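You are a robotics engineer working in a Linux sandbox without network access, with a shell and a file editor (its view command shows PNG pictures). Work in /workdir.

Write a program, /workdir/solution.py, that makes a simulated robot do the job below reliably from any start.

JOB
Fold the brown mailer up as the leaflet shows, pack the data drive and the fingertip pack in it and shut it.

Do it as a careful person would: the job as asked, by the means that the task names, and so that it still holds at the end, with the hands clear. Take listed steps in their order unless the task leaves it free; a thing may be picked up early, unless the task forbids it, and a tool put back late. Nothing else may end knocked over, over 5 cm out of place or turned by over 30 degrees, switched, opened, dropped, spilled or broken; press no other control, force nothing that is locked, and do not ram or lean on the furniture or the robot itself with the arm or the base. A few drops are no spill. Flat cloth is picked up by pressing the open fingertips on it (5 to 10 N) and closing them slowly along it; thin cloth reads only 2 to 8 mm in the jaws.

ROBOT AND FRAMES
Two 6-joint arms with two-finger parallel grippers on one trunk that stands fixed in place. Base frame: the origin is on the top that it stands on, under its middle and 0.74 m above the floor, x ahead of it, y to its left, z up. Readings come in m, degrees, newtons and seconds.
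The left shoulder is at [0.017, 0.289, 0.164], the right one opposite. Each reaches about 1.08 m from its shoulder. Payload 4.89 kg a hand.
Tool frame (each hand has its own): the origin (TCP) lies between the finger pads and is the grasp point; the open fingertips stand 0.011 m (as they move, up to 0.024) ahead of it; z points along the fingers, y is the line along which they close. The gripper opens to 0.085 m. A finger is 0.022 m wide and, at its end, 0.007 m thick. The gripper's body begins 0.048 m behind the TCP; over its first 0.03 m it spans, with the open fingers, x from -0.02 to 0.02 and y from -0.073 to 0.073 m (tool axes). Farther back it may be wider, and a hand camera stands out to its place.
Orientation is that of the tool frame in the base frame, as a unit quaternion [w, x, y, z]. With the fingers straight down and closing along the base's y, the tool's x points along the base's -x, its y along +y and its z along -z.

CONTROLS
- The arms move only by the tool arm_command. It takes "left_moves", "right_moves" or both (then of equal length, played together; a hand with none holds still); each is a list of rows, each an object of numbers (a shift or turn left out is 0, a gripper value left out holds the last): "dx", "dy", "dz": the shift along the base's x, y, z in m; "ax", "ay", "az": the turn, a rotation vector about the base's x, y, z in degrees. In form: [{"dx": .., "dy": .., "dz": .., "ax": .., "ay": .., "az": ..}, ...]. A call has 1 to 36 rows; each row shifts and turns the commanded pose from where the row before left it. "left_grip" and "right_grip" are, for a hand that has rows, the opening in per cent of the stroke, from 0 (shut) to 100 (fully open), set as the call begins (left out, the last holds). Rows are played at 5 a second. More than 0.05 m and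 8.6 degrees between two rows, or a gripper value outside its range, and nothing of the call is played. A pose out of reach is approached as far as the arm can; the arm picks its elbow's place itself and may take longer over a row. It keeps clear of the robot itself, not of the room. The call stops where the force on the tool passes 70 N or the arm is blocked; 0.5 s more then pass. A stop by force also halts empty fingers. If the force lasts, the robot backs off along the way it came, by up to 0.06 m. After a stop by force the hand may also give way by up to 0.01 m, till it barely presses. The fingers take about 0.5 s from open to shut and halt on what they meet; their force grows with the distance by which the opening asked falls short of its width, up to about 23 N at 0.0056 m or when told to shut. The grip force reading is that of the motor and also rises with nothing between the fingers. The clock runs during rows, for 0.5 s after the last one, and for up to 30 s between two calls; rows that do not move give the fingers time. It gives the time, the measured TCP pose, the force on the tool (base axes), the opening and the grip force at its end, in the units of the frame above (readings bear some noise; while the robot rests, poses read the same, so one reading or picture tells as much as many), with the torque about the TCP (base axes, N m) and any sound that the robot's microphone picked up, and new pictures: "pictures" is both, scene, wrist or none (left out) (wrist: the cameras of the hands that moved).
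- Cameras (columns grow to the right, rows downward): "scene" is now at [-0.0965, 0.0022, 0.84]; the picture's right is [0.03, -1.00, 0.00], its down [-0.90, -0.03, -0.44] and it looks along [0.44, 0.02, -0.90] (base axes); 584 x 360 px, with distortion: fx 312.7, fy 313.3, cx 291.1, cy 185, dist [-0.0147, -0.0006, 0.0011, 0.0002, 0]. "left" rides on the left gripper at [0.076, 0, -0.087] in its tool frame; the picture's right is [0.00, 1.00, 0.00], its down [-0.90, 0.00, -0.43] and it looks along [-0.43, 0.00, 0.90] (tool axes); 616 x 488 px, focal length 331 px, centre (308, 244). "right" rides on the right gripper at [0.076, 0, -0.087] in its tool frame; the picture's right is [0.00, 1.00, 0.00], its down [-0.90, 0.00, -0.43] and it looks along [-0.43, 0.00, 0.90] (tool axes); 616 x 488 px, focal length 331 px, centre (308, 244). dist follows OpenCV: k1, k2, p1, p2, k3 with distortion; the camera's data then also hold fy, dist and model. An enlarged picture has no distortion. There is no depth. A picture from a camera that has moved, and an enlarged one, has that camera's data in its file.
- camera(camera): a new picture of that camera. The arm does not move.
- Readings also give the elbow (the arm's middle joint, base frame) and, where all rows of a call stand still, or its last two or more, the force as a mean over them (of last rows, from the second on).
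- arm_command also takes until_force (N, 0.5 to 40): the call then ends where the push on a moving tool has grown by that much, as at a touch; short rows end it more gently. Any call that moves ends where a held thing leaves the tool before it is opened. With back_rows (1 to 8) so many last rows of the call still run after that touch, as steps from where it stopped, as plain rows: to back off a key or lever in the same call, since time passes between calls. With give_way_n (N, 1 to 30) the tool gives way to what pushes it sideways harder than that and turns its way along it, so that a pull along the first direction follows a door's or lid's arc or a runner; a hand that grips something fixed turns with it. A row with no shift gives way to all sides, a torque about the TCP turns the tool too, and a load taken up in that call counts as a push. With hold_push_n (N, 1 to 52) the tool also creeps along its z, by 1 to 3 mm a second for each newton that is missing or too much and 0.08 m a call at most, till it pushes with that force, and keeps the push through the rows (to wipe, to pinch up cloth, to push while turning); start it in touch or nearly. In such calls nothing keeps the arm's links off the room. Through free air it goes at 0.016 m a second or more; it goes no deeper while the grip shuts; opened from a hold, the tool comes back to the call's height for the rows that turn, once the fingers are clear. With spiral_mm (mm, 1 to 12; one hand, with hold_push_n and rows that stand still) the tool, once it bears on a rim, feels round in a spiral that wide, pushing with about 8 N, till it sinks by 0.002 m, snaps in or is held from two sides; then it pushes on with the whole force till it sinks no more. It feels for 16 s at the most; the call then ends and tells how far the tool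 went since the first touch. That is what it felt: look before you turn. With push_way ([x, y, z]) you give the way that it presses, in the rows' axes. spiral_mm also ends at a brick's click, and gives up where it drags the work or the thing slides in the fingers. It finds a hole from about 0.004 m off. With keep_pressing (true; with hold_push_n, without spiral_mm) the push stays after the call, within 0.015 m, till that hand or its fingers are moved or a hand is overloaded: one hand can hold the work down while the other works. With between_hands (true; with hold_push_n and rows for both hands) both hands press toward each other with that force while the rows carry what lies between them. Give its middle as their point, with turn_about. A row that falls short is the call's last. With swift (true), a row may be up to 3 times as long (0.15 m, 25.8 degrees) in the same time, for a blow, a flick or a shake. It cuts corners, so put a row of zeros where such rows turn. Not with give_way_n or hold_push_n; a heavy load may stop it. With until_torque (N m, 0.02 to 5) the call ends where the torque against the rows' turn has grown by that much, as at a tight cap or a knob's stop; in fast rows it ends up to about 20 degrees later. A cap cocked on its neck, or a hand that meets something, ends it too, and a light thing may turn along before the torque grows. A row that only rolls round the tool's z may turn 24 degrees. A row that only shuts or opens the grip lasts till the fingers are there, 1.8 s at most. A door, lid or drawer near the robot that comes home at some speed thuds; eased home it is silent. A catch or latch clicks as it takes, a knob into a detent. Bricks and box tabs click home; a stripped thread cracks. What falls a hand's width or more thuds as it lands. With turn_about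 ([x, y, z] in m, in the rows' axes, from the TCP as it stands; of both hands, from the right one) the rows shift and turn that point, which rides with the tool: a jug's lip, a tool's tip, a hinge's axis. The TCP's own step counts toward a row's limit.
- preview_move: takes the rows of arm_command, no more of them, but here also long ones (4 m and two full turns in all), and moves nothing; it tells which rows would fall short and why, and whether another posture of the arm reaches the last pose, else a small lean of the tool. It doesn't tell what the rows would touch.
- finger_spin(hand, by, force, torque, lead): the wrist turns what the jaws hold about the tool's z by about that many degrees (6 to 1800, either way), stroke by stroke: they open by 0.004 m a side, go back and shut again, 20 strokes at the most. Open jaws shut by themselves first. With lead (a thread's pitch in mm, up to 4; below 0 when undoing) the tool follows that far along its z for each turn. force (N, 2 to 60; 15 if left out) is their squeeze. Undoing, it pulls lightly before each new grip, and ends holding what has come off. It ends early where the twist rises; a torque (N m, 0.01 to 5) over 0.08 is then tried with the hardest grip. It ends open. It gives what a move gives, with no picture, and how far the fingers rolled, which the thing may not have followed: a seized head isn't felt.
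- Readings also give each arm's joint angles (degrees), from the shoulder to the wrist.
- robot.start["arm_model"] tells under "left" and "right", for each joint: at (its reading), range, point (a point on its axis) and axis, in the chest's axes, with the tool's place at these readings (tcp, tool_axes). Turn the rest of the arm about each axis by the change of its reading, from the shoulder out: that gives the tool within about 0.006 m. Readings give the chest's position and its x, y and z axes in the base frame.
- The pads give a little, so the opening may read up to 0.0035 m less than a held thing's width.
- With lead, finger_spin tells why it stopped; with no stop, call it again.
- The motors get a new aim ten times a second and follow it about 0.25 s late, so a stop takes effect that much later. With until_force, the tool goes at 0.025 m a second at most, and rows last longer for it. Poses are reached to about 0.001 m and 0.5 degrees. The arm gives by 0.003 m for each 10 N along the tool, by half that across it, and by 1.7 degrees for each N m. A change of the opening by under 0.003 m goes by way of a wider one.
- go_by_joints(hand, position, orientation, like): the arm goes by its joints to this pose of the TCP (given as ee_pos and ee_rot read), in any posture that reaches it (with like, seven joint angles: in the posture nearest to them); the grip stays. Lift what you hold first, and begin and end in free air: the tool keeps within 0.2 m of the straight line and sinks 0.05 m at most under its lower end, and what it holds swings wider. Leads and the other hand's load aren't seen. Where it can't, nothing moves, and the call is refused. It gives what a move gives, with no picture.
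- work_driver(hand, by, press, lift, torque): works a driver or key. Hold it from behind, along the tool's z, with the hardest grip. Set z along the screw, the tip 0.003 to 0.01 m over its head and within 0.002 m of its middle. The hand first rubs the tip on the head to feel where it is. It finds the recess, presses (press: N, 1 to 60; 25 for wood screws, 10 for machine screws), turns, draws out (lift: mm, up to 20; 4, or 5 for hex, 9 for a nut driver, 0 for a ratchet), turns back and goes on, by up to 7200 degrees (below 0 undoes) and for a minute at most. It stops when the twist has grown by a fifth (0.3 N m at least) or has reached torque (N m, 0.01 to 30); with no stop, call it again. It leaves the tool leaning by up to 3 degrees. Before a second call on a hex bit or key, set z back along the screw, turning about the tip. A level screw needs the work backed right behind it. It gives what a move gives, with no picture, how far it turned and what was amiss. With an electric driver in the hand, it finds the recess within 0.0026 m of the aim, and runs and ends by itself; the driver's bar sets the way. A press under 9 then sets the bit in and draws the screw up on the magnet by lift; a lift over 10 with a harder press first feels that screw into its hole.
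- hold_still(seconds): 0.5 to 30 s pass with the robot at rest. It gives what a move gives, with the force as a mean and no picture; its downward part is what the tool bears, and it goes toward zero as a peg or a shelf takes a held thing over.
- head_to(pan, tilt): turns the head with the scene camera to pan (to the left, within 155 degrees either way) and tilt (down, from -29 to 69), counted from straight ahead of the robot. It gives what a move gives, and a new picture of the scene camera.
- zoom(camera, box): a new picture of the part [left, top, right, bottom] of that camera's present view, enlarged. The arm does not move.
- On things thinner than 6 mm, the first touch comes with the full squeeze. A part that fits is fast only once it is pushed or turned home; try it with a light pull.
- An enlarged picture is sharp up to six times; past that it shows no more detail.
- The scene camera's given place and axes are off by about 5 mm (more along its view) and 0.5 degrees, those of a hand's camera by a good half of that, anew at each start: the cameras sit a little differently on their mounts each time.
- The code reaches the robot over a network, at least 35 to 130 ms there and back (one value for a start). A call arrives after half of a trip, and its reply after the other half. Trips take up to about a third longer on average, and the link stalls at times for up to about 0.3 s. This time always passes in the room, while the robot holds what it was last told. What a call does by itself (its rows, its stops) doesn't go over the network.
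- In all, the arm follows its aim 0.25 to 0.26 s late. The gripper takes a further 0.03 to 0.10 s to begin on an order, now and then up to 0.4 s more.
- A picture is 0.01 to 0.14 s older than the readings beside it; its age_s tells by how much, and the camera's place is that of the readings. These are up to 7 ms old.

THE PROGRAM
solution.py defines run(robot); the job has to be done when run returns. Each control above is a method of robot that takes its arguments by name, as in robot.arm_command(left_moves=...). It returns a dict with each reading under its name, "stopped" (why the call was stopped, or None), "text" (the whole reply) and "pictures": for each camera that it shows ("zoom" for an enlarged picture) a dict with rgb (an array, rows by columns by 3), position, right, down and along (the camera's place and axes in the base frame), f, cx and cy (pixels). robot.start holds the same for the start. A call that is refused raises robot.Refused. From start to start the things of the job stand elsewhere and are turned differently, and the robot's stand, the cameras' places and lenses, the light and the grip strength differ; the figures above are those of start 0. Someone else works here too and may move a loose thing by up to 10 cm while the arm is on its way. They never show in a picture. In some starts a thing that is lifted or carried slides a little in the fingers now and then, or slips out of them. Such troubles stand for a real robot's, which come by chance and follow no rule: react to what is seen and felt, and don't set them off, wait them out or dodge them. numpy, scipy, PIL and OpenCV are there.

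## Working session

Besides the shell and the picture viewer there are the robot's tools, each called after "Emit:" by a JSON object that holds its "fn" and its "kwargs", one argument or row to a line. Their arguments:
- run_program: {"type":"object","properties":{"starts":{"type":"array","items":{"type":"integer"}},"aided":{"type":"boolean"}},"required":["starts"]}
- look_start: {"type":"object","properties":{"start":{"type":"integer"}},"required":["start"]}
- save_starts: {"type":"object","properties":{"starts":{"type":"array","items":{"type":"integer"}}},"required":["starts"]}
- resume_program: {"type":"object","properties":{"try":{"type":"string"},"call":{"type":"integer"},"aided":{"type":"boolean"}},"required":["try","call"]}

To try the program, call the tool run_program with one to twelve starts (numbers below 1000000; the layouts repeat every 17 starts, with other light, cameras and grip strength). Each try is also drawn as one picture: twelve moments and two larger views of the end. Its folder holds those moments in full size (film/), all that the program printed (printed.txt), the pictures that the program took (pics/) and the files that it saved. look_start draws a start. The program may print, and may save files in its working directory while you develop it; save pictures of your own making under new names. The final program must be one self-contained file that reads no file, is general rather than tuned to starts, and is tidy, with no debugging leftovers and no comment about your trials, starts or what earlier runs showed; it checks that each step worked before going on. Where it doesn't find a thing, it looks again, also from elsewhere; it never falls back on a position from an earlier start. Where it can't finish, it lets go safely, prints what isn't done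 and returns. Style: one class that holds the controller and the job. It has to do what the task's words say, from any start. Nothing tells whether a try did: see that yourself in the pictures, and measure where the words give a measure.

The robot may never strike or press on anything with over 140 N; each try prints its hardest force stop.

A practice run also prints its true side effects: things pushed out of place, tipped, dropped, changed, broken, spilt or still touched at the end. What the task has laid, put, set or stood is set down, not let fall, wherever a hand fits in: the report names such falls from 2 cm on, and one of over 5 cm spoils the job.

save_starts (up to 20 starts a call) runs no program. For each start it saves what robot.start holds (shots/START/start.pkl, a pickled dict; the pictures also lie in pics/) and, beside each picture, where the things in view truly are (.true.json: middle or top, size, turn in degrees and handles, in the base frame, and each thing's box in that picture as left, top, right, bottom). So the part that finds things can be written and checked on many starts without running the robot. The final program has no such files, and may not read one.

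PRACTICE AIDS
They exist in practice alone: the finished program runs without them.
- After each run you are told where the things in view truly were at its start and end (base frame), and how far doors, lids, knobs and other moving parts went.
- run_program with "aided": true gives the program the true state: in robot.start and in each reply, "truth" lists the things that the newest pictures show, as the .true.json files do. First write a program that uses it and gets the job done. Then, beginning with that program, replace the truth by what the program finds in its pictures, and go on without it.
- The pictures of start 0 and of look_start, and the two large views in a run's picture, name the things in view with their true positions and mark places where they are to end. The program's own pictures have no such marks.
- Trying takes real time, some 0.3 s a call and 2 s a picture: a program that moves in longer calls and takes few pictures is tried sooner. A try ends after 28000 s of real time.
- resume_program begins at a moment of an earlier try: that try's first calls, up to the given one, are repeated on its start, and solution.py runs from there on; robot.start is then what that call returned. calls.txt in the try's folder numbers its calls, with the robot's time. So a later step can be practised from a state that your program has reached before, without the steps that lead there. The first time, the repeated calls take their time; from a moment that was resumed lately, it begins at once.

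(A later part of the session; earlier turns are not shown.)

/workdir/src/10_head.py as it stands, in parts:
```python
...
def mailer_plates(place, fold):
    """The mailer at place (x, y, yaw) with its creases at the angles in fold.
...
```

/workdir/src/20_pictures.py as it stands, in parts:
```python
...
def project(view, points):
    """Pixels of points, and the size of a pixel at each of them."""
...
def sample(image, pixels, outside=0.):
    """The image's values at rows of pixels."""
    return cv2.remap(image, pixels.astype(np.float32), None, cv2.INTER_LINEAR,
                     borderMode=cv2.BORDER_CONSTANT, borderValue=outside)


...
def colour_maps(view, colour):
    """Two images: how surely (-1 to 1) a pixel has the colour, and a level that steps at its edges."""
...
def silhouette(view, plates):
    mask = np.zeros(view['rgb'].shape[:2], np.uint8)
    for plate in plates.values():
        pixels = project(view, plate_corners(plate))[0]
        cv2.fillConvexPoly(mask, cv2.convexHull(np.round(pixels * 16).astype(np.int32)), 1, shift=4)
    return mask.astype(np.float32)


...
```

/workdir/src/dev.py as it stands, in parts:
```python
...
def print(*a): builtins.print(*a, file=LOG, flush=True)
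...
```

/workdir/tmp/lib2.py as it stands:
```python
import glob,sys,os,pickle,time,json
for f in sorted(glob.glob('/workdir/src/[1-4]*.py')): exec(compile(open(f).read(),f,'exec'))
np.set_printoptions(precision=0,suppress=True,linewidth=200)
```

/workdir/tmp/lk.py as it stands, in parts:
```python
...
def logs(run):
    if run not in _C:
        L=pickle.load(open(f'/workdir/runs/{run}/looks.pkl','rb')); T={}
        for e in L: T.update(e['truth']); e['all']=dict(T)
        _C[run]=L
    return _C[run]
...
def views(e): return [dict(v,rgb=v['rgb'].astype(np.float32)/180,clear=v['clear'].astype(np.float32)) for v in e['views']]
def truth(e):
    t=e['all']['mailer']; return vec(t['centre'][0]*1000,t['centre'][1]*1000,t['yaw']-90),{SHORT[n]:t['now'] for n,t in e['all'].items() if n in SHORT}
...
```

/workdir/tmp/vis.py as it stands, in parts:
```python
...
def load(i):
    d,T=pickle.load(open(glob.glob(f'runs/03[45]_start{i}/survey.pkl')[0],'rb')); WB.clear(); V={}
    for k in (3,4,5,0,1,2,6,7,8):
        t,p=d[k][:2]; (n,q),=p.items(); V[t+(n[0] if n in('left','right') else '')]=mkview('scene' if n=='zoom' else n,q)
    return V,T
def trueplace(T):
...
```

Emit:
{"fn": "run_program", "kwargs": {
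  "starts": [11,5],
  "aided": true
}}

```text
start 11: the program ran to its end; ended at 907 s after 381 calls; force stops 0; side effects: none; picture: runs/040_start11/film.png
truly, at the start (base frame, m): brown mailer middle [0.17, -0.001, 0.002], turned 79.0 degrees; data drive middle [0.241, -0.348, 0.008], turned 160.0 degrees; brown mailer inside top [0.166, 0.0, 0.003], turned 79.0 degrees; fingertip pack middle [0.04, 0.245, 0.01], turned 109.0 degrees
truly, at the end (base frame, m): brown mailer middle [0.255, 0.0, 0.002], turned 41.0 degrees; data drive middle [0.241, -0.348, 0.008], turned 160.0 degrees; fingertip pack middle [0.276, 0.407, 0.01], turned 180.0 degrees; brown mailer right lid wing middle [0.306, 0.127, 0.131], turned to 1.4 degrees (shut 90.0, open 0.0); brown mailer right wall top middle [0.335, 0.069, 0.065], turned to 87.2 degrees (shut 90.0, open 0.0); brown mailer tuck flap middle [0.215, 0.047, 0.222], turned to 0.0 degrees (shut 90.0, open 0.0); brown mailer right outer wall middle [0.338, 0.071, 0.033], turned to 89.6 degrees (shut 90.0, open 0.0); brown mailer right inner wall middle [0.332, 0.066, 0.034], turned to 92.1 degrees (shut 90.0, open 0.0); brown mailer lid middle [0.214, 0.049, 0.129], turned to 0.1 degrees (shut 90.0, open 0.0); brown mailer left front ear middle [0.196, -0.138, 0.032], turned to -0.1 degrees (shut 90.0, open 0.0); brown mailer front wall middle [0.299, -0.051, 0.033], turned to 88.9 degrees (shut 90.0, open 0.0); brown mailer back wall middle [0.212, 0.05, 0.033], turned to 91.2 degrees (shut 90.0, open 0.0); brown mailer left lid wing middle [0.122, -0.03, 0.131], turned to 0.0 degrees (shut 90.0, open 0.0); brown mailer left outer wall middle [0.149, -0.091, 0.002], turned to 0.7 degrees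 (shut 90.0, open 0.0)
truly, parts that move: brown mailer right front ear turns from 90 (shut) to 0 (open) degrees: -0 at the start, -4 to 151.2 on the way, 89.6 at the end; brown mailer left front ear turns from 90 (shut) to 0 (open) degrees: -0 at the start, -0.2 to 0.2 on the way, -0.1 at the end; brown mailer front wall turns from 90 (shut) to 0 (open) degrees: 0 at the start, -0.6 to 133.8 on the way, 88.9 at the end; brown mailer right wall top turns from 90 (shut) to 0 (open) degrees: 0 at the start, 0 to 98.8 on the way, 87.2 at the end; brown mailer right inner wall turns from 90 (shut) to 0 (open) degrees: 0 at the start, 0 to 109.9 on the way, 92.1 at the end; brown mailer right outer wall turns from 90 (shut) to 0 (open) degrees: 0 at the start, -2.8 to 90.4 on the way, 89.6 at the end; brown mailer left outer wall turns from 90 (shut) to 0 (open) degrees: 0 at the start, 0 to 0.8 on the way, 0.7 at the end; brown mailer left wall top turns from 90 (shut) to 0 (open) degrees: 0 at the start, 0 to 0.5 on the way, 0.2 at the end

start 5: the program ran to its end; ended at 680 s after 304 calls; force stops 0; side effects: none; picture: runs/040_start5/film.png
truly, at the start (base frame, m): brown mailer middle [0.227, 0.051, 0.002], turned 108.0 degrees; data drive middle [0.226, -0.377, 0.008], turned 58.0 degrees; brown mailer inside top [0.223, 0.05, 0.003], turned 108.0 degrees; fingertip pack middle [0.207, 0.379, 0.01], turned 145.0 degrees; brown mailer left front ear middle [0.361, -0.048, 0.002], turned to -0.0 degrees (shut 90.0, open 0.0); brown mailer left inner wall middle [0.291, -0.148, 0.002], turned to 0.0 degrees (shut 90.0, open 0.0); brown mailer left wall top middle [0.281, -0.115, 0.002], turned to 0.0 degrees (shut 90.0, open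 0.0); brown mailer left outer wall middle [0.27, -0.082, 0.002], turned to 0.0 degrees (shut 90.0, open 0.0); brown mailer front wall middle [0.32, 0.081, 0.002], turned to 0.0 degrees (shut 90.0, open 0.0)
truly, at the end (base frame, m): brown mailer middle [0.321, -0.001, 0.002], turned 88.0 degrees; brown mailer left wall top middle [0.318, -0.106, 0.064], turned to 93.5 degrees (shut 90.0, open 0.0); brown mailer right wall top middle [0.324, 0.104, 0.065], turned to 88.5 degrees (shut 90.0, open 0.0); brown mailer left front ear middle [0.357, -0.107, 0.034], turned to 89.5 degrees (shut 90.0, open 0.0); brown mailer right front ear middle [0.364, 0.103, 0.034], turned to 89.5 degrees (shut 90.0, open 0.0); brown mailer left outer wall middle [0.318, -0.109, 0.033], turned to 89.6 degrees (shut 90.0, open 0.0); brown mailer right outer wall middle [0.324, 0.108, 0.033], turned to 89.6 degrees (shut 90.0, open 0.0); brown mailer right inner wall middle [0.324, 0.1, 0.034], turned to 90.9 degrees (shut 90.0, open 0.0); brown mailer left inner wall middle [0.318, -0.102, 0.033], turned to 85.8 degrees (shut 90.0, open 0.0); brown mailer left lid wing middle [0.318, -0.096, 0.039], turned to 93.9 degrees (shut 90.0, open 0.0); brown mailer right lid wing middle [0.323, 0.094, 0.039], turned to 94.2 degrees (shut 90.0, open 0.0); brown mailer lid middle [0.32, -0.001, 0.062], turned to 91.9 degrees (shut 90.0, open 0.0); brown mailer front wall middle [0.39, -0.003, 0.033], turned to 85.1 degrees (shut 90.0, open 0.0); brown mailer tuck flap middle [0.385, -0.003, 0.032], turned to 87.5 degrees (shut 90.0, open 0.0); brown mailer back wall middle [0.255, 0.001, 0.033], turned to 90.1 degrees (shut 90.0, open 0.0)
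truly, parts that move: brown mailer left front ear turns from 90 (shut) to 0 (open) degrees: -0 at the start, -7.6 to 152.6 on the way, 89.5 at the end; brown mailer left inner wall turns from 90 (shut) to 0 (open) degrees: 0 at the start, 0 to 108.4 on the way, 85.8 at the end; brown mailer left wall top turns from 90 (shut) to 0 (open) degrees: 0 at the start, -0.2 to 99.3 on the way, 93.5 at the end; brown mailer left outer wall turns from 90 (shut) to 0 (open) degrees: 0 at the start, -2.5 to 90.4 on the way, 89.6 at the end; brown mailer front wall turns from 90 (shut) to 0 (open) degrees: 0 at the start, 0 to 133.7 on the way, 85.1 at the end; brown mailer right front ear turns from 90 (shut) to 0 (open) degrees: -0 at the start, -0 to 151.8 on the way, 89.5 at the end; brown mailer right outer wall turns from 90 (shut) to 0 (open) degrees: 0 at the start, -0.6 to 90.4 on the way, 89.6 at the end; brown mailer left back ear turns from 90 (shut) to 0 (open) degrees: 0 at the start, -27.8 to 145.6 on the way, 89.6 at the end
```

```bash
cd /workdir; echo 'cut -c1-${W:-170} runs/$1/log.txt | awk -v a=${2:-0} -v b=${3:-9999} "{n=substr(\$1,2)+0; if(\$1 ~ /^#/) k=n; if(k>=a&&k<=b) print}"' > lg.sh; chmod +x lg.sh; ./lg.sh 040_start11 80 200 | head -34; echo; ./lg.sh 040_start5 60 | grep -v "hold_front\|side_locked\|seat_tabs"
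```

```text
#82 183s L hold_front_wall:1308 [259. -38. -85.] moved [-0.  0.  0.] err [-1. -1. -0.] q0.88  BW->85.06744715653824
#87 191s L close_side:1385 [255.   1. -50.] moved [0. 1. 0.] err [-1. -1.  0.] q0.73 FW89 BW81 be--18
#92 216s W fold_ear:1326 [0.7, 1.0, 0.1] [-0.4, 0.2, 0.8] [0.0, 0.6, 0.5]
#99 237s W fold_ear:1326 [0.4, 0.0, -0.5] [0.0, 0.0, 1.1] [0.2, 0.5, -0.7]
#102 241s L close_side:1389 [255.   1. -50.] moved [ 0. -0.  0.] err [-1. -1.  0.] q0.90 fe+89 be+85 BW76 BW->77.46296556577546
#115 280s W roll_side:1350 [-0.2, 4.1, 0.3] [0.3, -4.3, 1.2] [0.2, 0.5, -0.7]
#119 288s f roll_side:1355 stopped in row 3 (left hand): the held thing left the tool; the commanded pose is now the measured one
#129 302s L side_locked:1374 [254.   1. -50.] moved [-1.  0.  0.] err [-1. -1. -1.] q0.80 T+79/32 I+100/68 O+90/52 be+90 BW86 O+->51 T+->32 I+->68
#134 321s f right_back_wall:1339 heard: click, click
#142 346s W roll_side:1350 [-0.9, 2.3, 0.1] [0.7, -2.7, 0.4] [0.2, 0.5, -0.7]
#155 366s L side_locked:1374 [254.   1. -50.] moved [-0. -0.  0.] err [-1. -1. -1.] q0.81 T+85/32 I+94/68 O+90/51 BW91 O+->51 BW->91.0370100989129 T+->32 I+->68
#168 410s W roll_side:1350 [-0.6, 1.0, 0.1] [0.8, -1.2, 0.0] [0.2, 0.5, -0.7]
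#181 430s L side_locked:1374 [254.   1. -50.] moved [ 0. -0. -0.] err [-1. -1. -1.] q0.80 T+87/32 I+93/68 O+90/51 O+->51 BW->90.99802418540773 T+->32 I+->68
While closing the first side wall: the side wall springs open again
#191 454s L close_side:1381 [255.   1. -50.] moved [0. 0. 0.] err [-0. -1. -1.] q0.75 T+87/34 O+90/51 I+93/70
#194 464s L hold_front_wall:1308 [254.   1. -50.] moved [-0. -0. -0.] err [-1. -1. -1.] q0.80 T+87/33 I+93/69
#199 471s L close_side:1385 [255.  -0. -50.] moved [ 0. -0.  0.] err [-1. -0.  0.] q0.78 I+93/69 T+87/33
#200 471s L close_side:1389 [255.  -0. -50.] moved [ 0.  0. -0.] err [-1. -0.  0.] q0.78 I+93/69 T+87/33

#61 136s L close_side:1385 [305.   2.  50.] moved [-1.  2.  0.] err [0. 0. 0.] q0.71 FW89 BW79 be+-12
#66 161s W fold_ear:1326 [-0.6, 1.0, 0.8] [0.1, 0.6, 1.1] [-0.2, -0.1, 0.0]
#73 181s W fold_ear:1326 [0.7, 0.2, 0.4] [0.1, -0.4, -0.2] [0.3, 0.1, 0.3]
#76 184s L close_side:1389 [305.   2.  50.] moved [ 0.  0. -0.] err [0. 0. 0.] q0.94 fe-89 be-82/89 BW74 BW->73.2683340857863
#89 223s W roll_side:1350 [1.0, 2.2, 0.9] [-0.6, -0.1, -0.5] [0.3, 0.1, 0.3]
#99 240s f roll_side:1358 heard: click, click
#117 271s L close_side:1405 [304. -30.   0.] moved [-2. -0.  0.] err [ 0. -0.  0.] q0.91 I-84/93 BW->85.52059290155388
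#125 284s L close_side:1385 [305.  -1. -50.] moved [-1. -1.  0.] err [0. 0. 0.] q0.88  BW->85.73555292590635
#130 308s W fold_ear:1326 [0.1, 1.0, -1.1] [-1.0, -0.6, -1.3] [0.2, 0.1, 0.5]
#137 328s W fold_ear:1326 [-0.7, 0.7, -0.1] [0.8, -0.5, 0.0] [-1.1, 0.9, 0.2]
#140 331s L close_side:1389 [305.  -1. -50.] moved [ 0. -0. -0.] err [0. 0. 0.] q0.95 fe+89 be+89 BW->85.70085263334161
#145 345s W roll_side:1350 [-0.2, 1.3, -0.1] [0.7, -2.0, 0.2] [-1.1, 0.9, 0.2]
#149 353s f roll_side:1355 stopped in row 4 (left hand): the held thing left the tool; the commanded pose is now the measured one
#152 358s f roll_side:1355 stopped in row 4 (left hand): the held thing left the tool; the commanded pose is now the measured one
#175 398s L close_side:1405 [284.  -0.  -0.] moved [-1. -0. -0.] err [-0. -0. -0.] q0.91 I+91 BW->85.35228663353315
#178 398s L pack:1157 [284.   0.  -0.] moved [ 0.  0. -0.] err [ 0.  0. -0.] q0.91  BW->85.24813774806358
#179 398s I find_item:1023 data False true [ 226. -377.   58.] err [ 0. -1.  0.] tilt 0 z 0.008
#182 405s I find_item:1030 data True true [ 226. -377.   58.] err [-1. -0.  0.] tilt 0 z 0.008
#183 411s transfer data -1 (30, 180, 0) 0 [280. -35.  -0.]
#188 422s I transfer:1095 data True true [ 226. -377.   58.] err [2. 3. 0.] tilt 0 z 0.008
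#195 444s f lower:1089 stopped in row 9 (right hand): the force on the tool changed by as much as was asked; the commanded pose now lies on the row's line, as far along a
#201 459s inside data [ -7. -37.] (array([275., -37.,  11.]), -1.0, 0)
#204 459s L pack:1157 [285.  -1.  -0.] moved [ 1. -2. -0.] err [-0. -0. -0.] q0.91  BW->85.14211439303885
#205 459s I find_item:1023 fing False true [207. 379. 145.] err [-0.  1.  0.] tilt 0 z 0.01
#208 466s I find_item:1030 fing True true [207. 379. 145.] err [-1.  1.  0.] tilt 0 z 0.01
#209 472s transfer fing 1 (30, 180, 0) 0 [281.  34.  -0.]
#214 482s I transfer:1095 fing True true [207. 379. 145.] err [ 0. -1.  0.] tilt 0 z 0.01
#221 504s f lower:1089 stopped in row 9 (left hand): the force on the tool changed by as much as was asked; the commanded pose now lies on the row's line, as far along as
#227 519s inside fing [-8. 37.] (array([279.,  34.,  13.]), 180.0, 0)
#230 519s L fold_wing:1420 [285.  -2.  -0.] moved [ 0. -0.  0.] err [-0. -1. -0.] q0.91  BW->85.3166990010653
#232 524s L hold_tuck:1412 [285.  -1.  -0.] moved [-0.  1.  0.] err [-0.  0. -0.] q0.89  BW->85.69619691688071
#239 544s W fold_wing:1427 [0.8, 0.2, 0.5] [0.0, -1.2, -0.5] [-0.0, 1.4, 0.2]
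#248 556s L fold_wing:1434 [289.  -1.  -0.] moved [ 5. -1. -0.] err [ 0. -0. -0.] q0.94 W+94 BW->86.45940908997665
#251 556s L fold_wing:1420 [289.  -1.  -0.] moved [-0.  0.  0.] err [ 0. -0. -0.] q0.93  BW->86.4894729331331
#253 562s L hold_tuck:1412 [289.  -1.  -0.] moved [-0.  1.  0.] err [-0.  0. -0.] q0.91  BW->86.09642003008295
#260 582s W fold_wing:1427 [0.3, 1.3, -0.2] [1.7, 0.1, 0.6] [-0.0, 1.4, 0.2]
#269 593s L fold_wing:1434 [295.  -1.  -1.] moved [ 7. -0. -0.] err [ 0. -1. -1.] q0.94 W-94 BW->86.97277162231762
#271 598s L hold_tuck:1412 [295.   0.  -0.] moved [-0.  1.  0.] err [-0.  0. -0.] q0.94  BW->86.65624259145264
#275 611s W crease_tuck:1442 [-1.2, 0.8, -0.4] [1.4, -1.4, 7.6] [-0.0, 1.4, 0.2]
#280 616s L shut_lid:1454 [299.  -2.  -1.] moved [ 4. -2. -0.] err [ 1. -1. -1.] q0.94 tuck59 BW91 BW->91.87847863869544
#296 661s W shut_lid:1462 [-0.8, 0.2, 0.5] [-0.5, -0.0, 7.0] [-0.0, 1.4, 0.2]
#300 672s W shut_lid:1467 [0.6, -0.1, -0.2] [0.2, -1.3, 0.6] [-0.0, 1.4, 0.2]
#303 672s L shut_lid:1468 [321.  -2.  -2.] moved [23.  0. -1.] err [ 0. -1.  0.] q0.77 
The mailer is folded, packed and shut.
#303 672s end cpu 45
```

View /workdir/runs/040_start5/film.png

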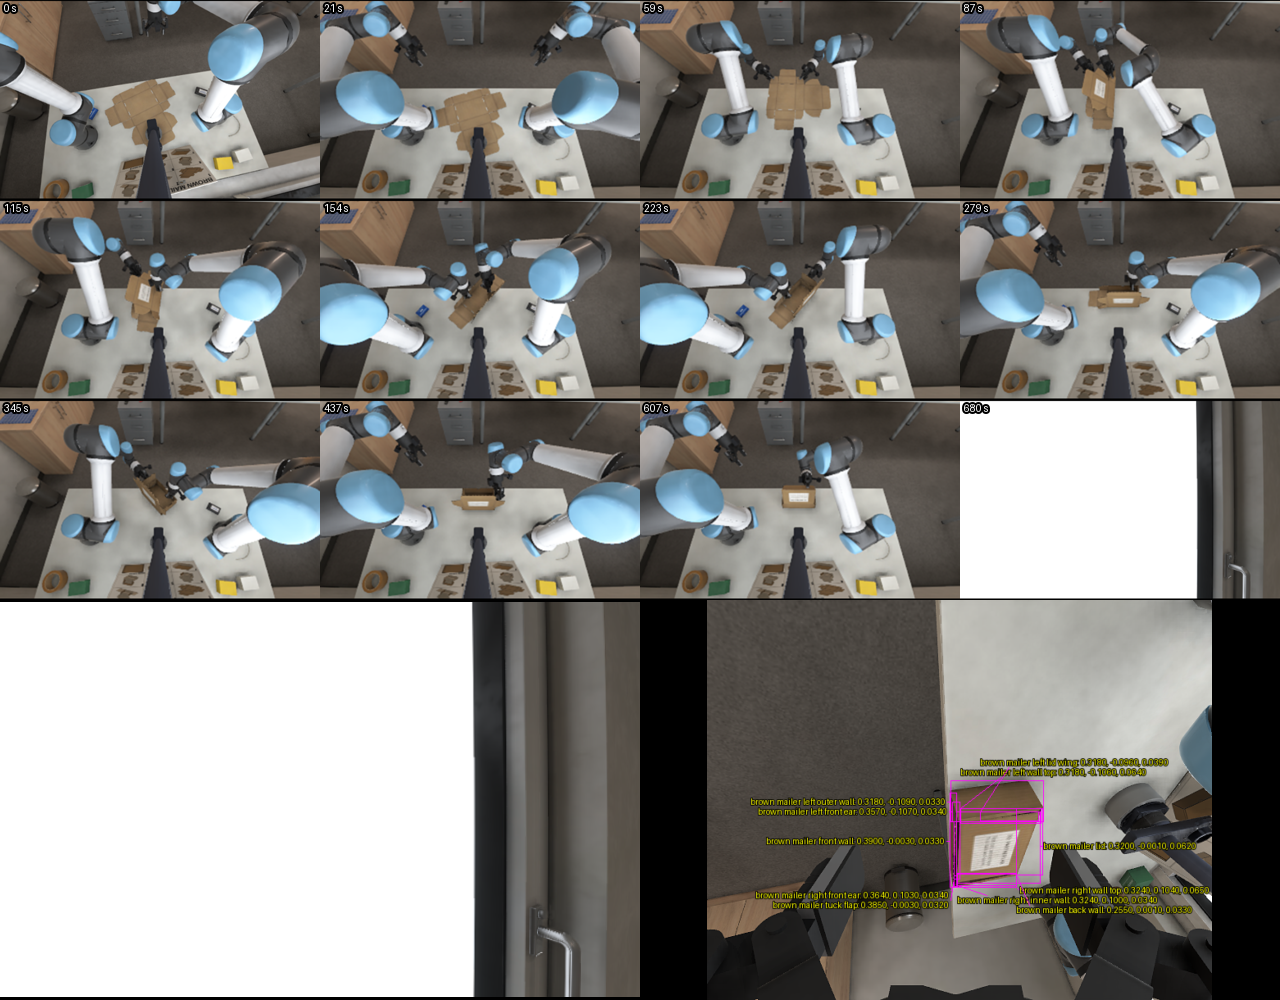

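```bash
cd /workdir; for d in runs/03[4-9]* runs/040*; do echo $d $(stat -c %y $d/solution.py | cut -c12-19) $(ls -l --time-style=+%T $d/pics | sed -n 2p | awk '{print $6}') $(stat -c %y $d/calls.txt | cut -c12-19) $(tail -n1 $d/calls.txt); done | tail -n 14; python tmp/lk.py 040_start11:129 040_start11:191
```

```text
runs/035_start29 19:28:28 00:00:00 00:00:00 13 20.8 s head_to
runs/035_start30 19:28:28 00:00:00 00:00:00 13 21.1 s head_to
runs/035_start31 19:28:29 00:00:00 00:00:00 13 21.1 s head_to
runs/035_start32 19:28:51 00:00:00 00:00:00 13 21.0 s head_to
runs/035_start33 19:28:28 00:00:00 00:00:00 13 21.0 s head_to
runs/036_start0 20:11:06 00:00:00 00:00:00 266 585.3 s head_to
runs/036_start11 20:11:06 00:00:00 00:00:00 58 139.9 s head_to
runs/037_start11 20:34:43 00:00:00 00:00:00 522 105.0 s preview_move
runs/038_start0 20:48:35 00:00:00 00:00:00 438 1022.3 s head_to
runs/038_start11 20:48:35 00:00:00 00:00:00 186 435.4 s head_to
runs/038_start5 20:48:36 00:00:00 00:00:00 439 987.9 s head_to
runs/039_start5 21:34:35 00:00:00 00:00:00 255 615.6 s head_to
runs/040_start11 21:59:12 00:00:00 00:00:00 381 907.1 s head_to
runs/040_start5 21:59:13 00:00:00 00:00:00 304 679.8 s head_to
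```

View /workdir/tmp/a.png

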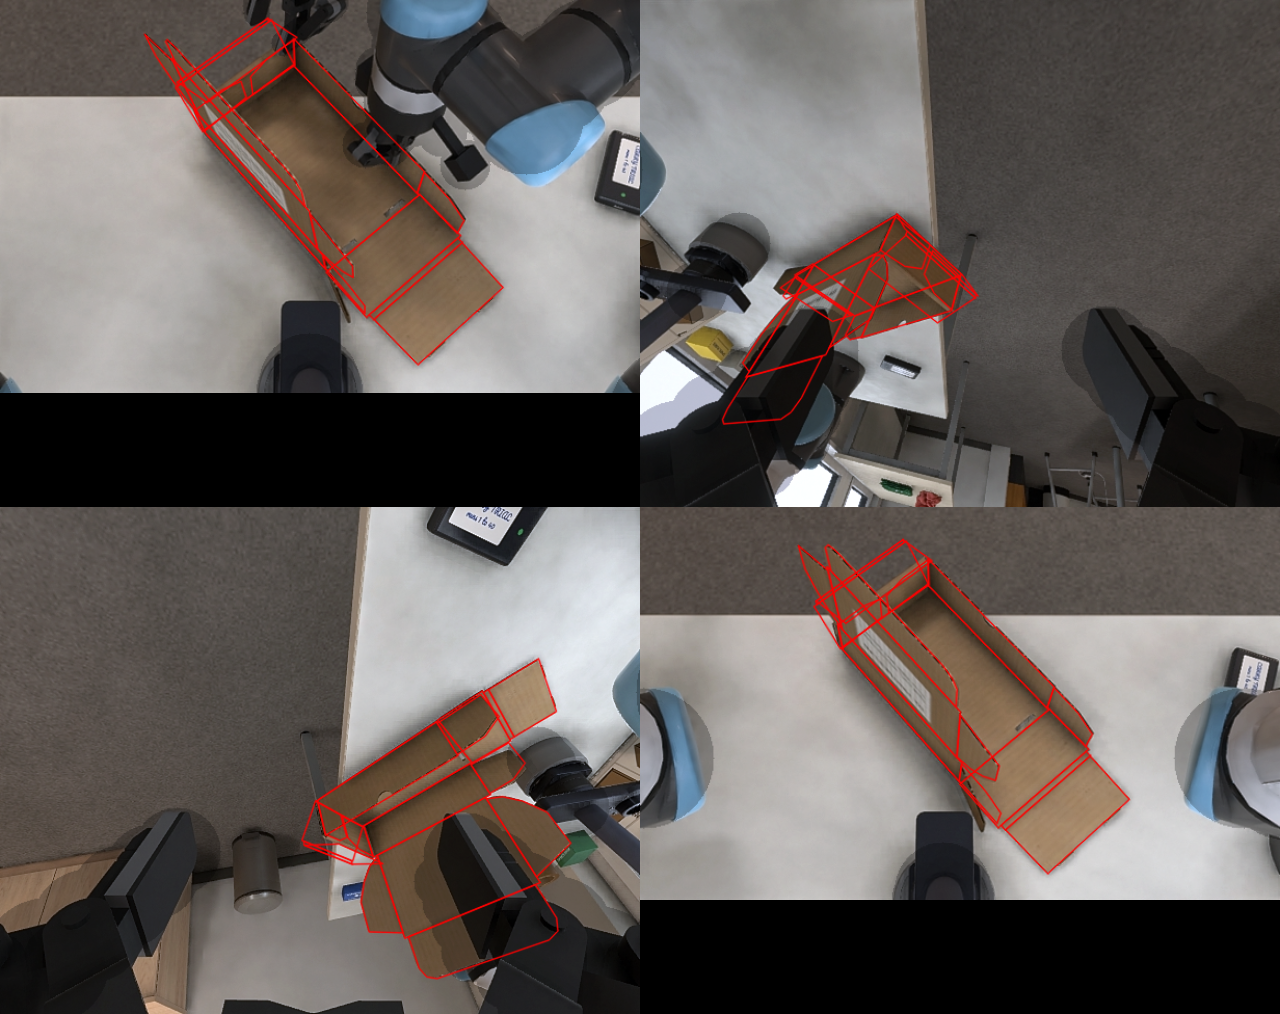

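```bash
cd /workdir; for d in runs/034* runs/035*; do echo -n "$(stat -c %y $d/solution.py | cut -c15-19) "; done; echo; sed -n 1,30p tmp/vis.py | cut -c1-220
```

```text
26:42 26:42 27:07 26:42 27:06 26:43 27:06 27:27 27:04 28:49 28:51 28:49 28:28 28:28 28:29 28:51 28:28 
import pickle,glob,sys,time
exec(open('src/10_head.py').read()); exec(open('src/20_pictures.py').read())
np.set_printoptions(precision=1,suppress=True,linewidth=200)
WB={}
def mkview(cam,p):
    rgb=p['rgb'].astype(np.float32)
    if cam not in WB:
        px=rgb[::4,::4].reshape(-1,3); w=px.min(1); WB[cam]=np.median(px[w>=np.percentile(w,75)],0)
    return dict(camera=cam,position=np.array(p['position'])*1000,axes=np.c_[p['right'],p['down'],p['along']],focal=vec(p['f'],p.get('fy',p['f'])),centre=vec(p['cx'],p['cy'])-0.5,dist=p['dist'] if p.get('dist') is not Non
def load(i):
    d,T=pickle.load(open(glob.glob(f'runs/03[45]_start{i}/survey.pkl')[0],'rb')); WB.clear(); V={}
    for k in (3,4,5,0,1,2,6,7,8):
        t,p=d[k][:2]; (n,q),=p.items(); V[t+(n[0] if n in('left','right') else '')]=mkview('scene' if n=='zoom' else n,q)
    return V,T
def trueplace(T):
    P=[];Q=[]
    for n,t in T.items():
        if 'pivot' not in t: continue
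        s=1 if n.startswith('right') else -1
        q={'front wall':(66.5,0),'back wall':(-66.5,0)}.get(n) or ((0,s*108) if 'outer' in n else (0,s*171.3) if 'top' in n else (0,s*178) if 'inner' in n else None)
        if q: P.append(q); Q.append(np.array(t['pivot'][:2])*1000)
    P.append((0,0)); Q.append(np.array(T['mailer']['centre'][:2])*1000); P=np.array(P);Q=np.array(Q)
    return least_squares(lambda x:(rz(x[2]).apply(np.c_[P,P[:,0]*0])[:,:2]+x[:2]-Q).ravel(),[*Q[-1],T['mailer']['yaw']-90]).x
def draw(view,plates,colour=None,reach=3):
    im=np.clip(view['rgb']*190,0,255).astype(np.uint8)[:,:,::-1].copy()
    for n,(l,nr) in outline_points(view,plates).items():
        for p in project(view,l@plates[n][0].T+plates[n][1])[0]: cv2.circle(im,(int(round(p[0])),int(round(p[1]))),0,(0,0,255),1)
    if colour:
        for n,l,nr,t in match_edges(view,plates,colour,reach)[0]:
            for p in t: cv2.circle(im,(int(round(p[0])),int(round(p[1]))),0,(0,255,0),1)
```

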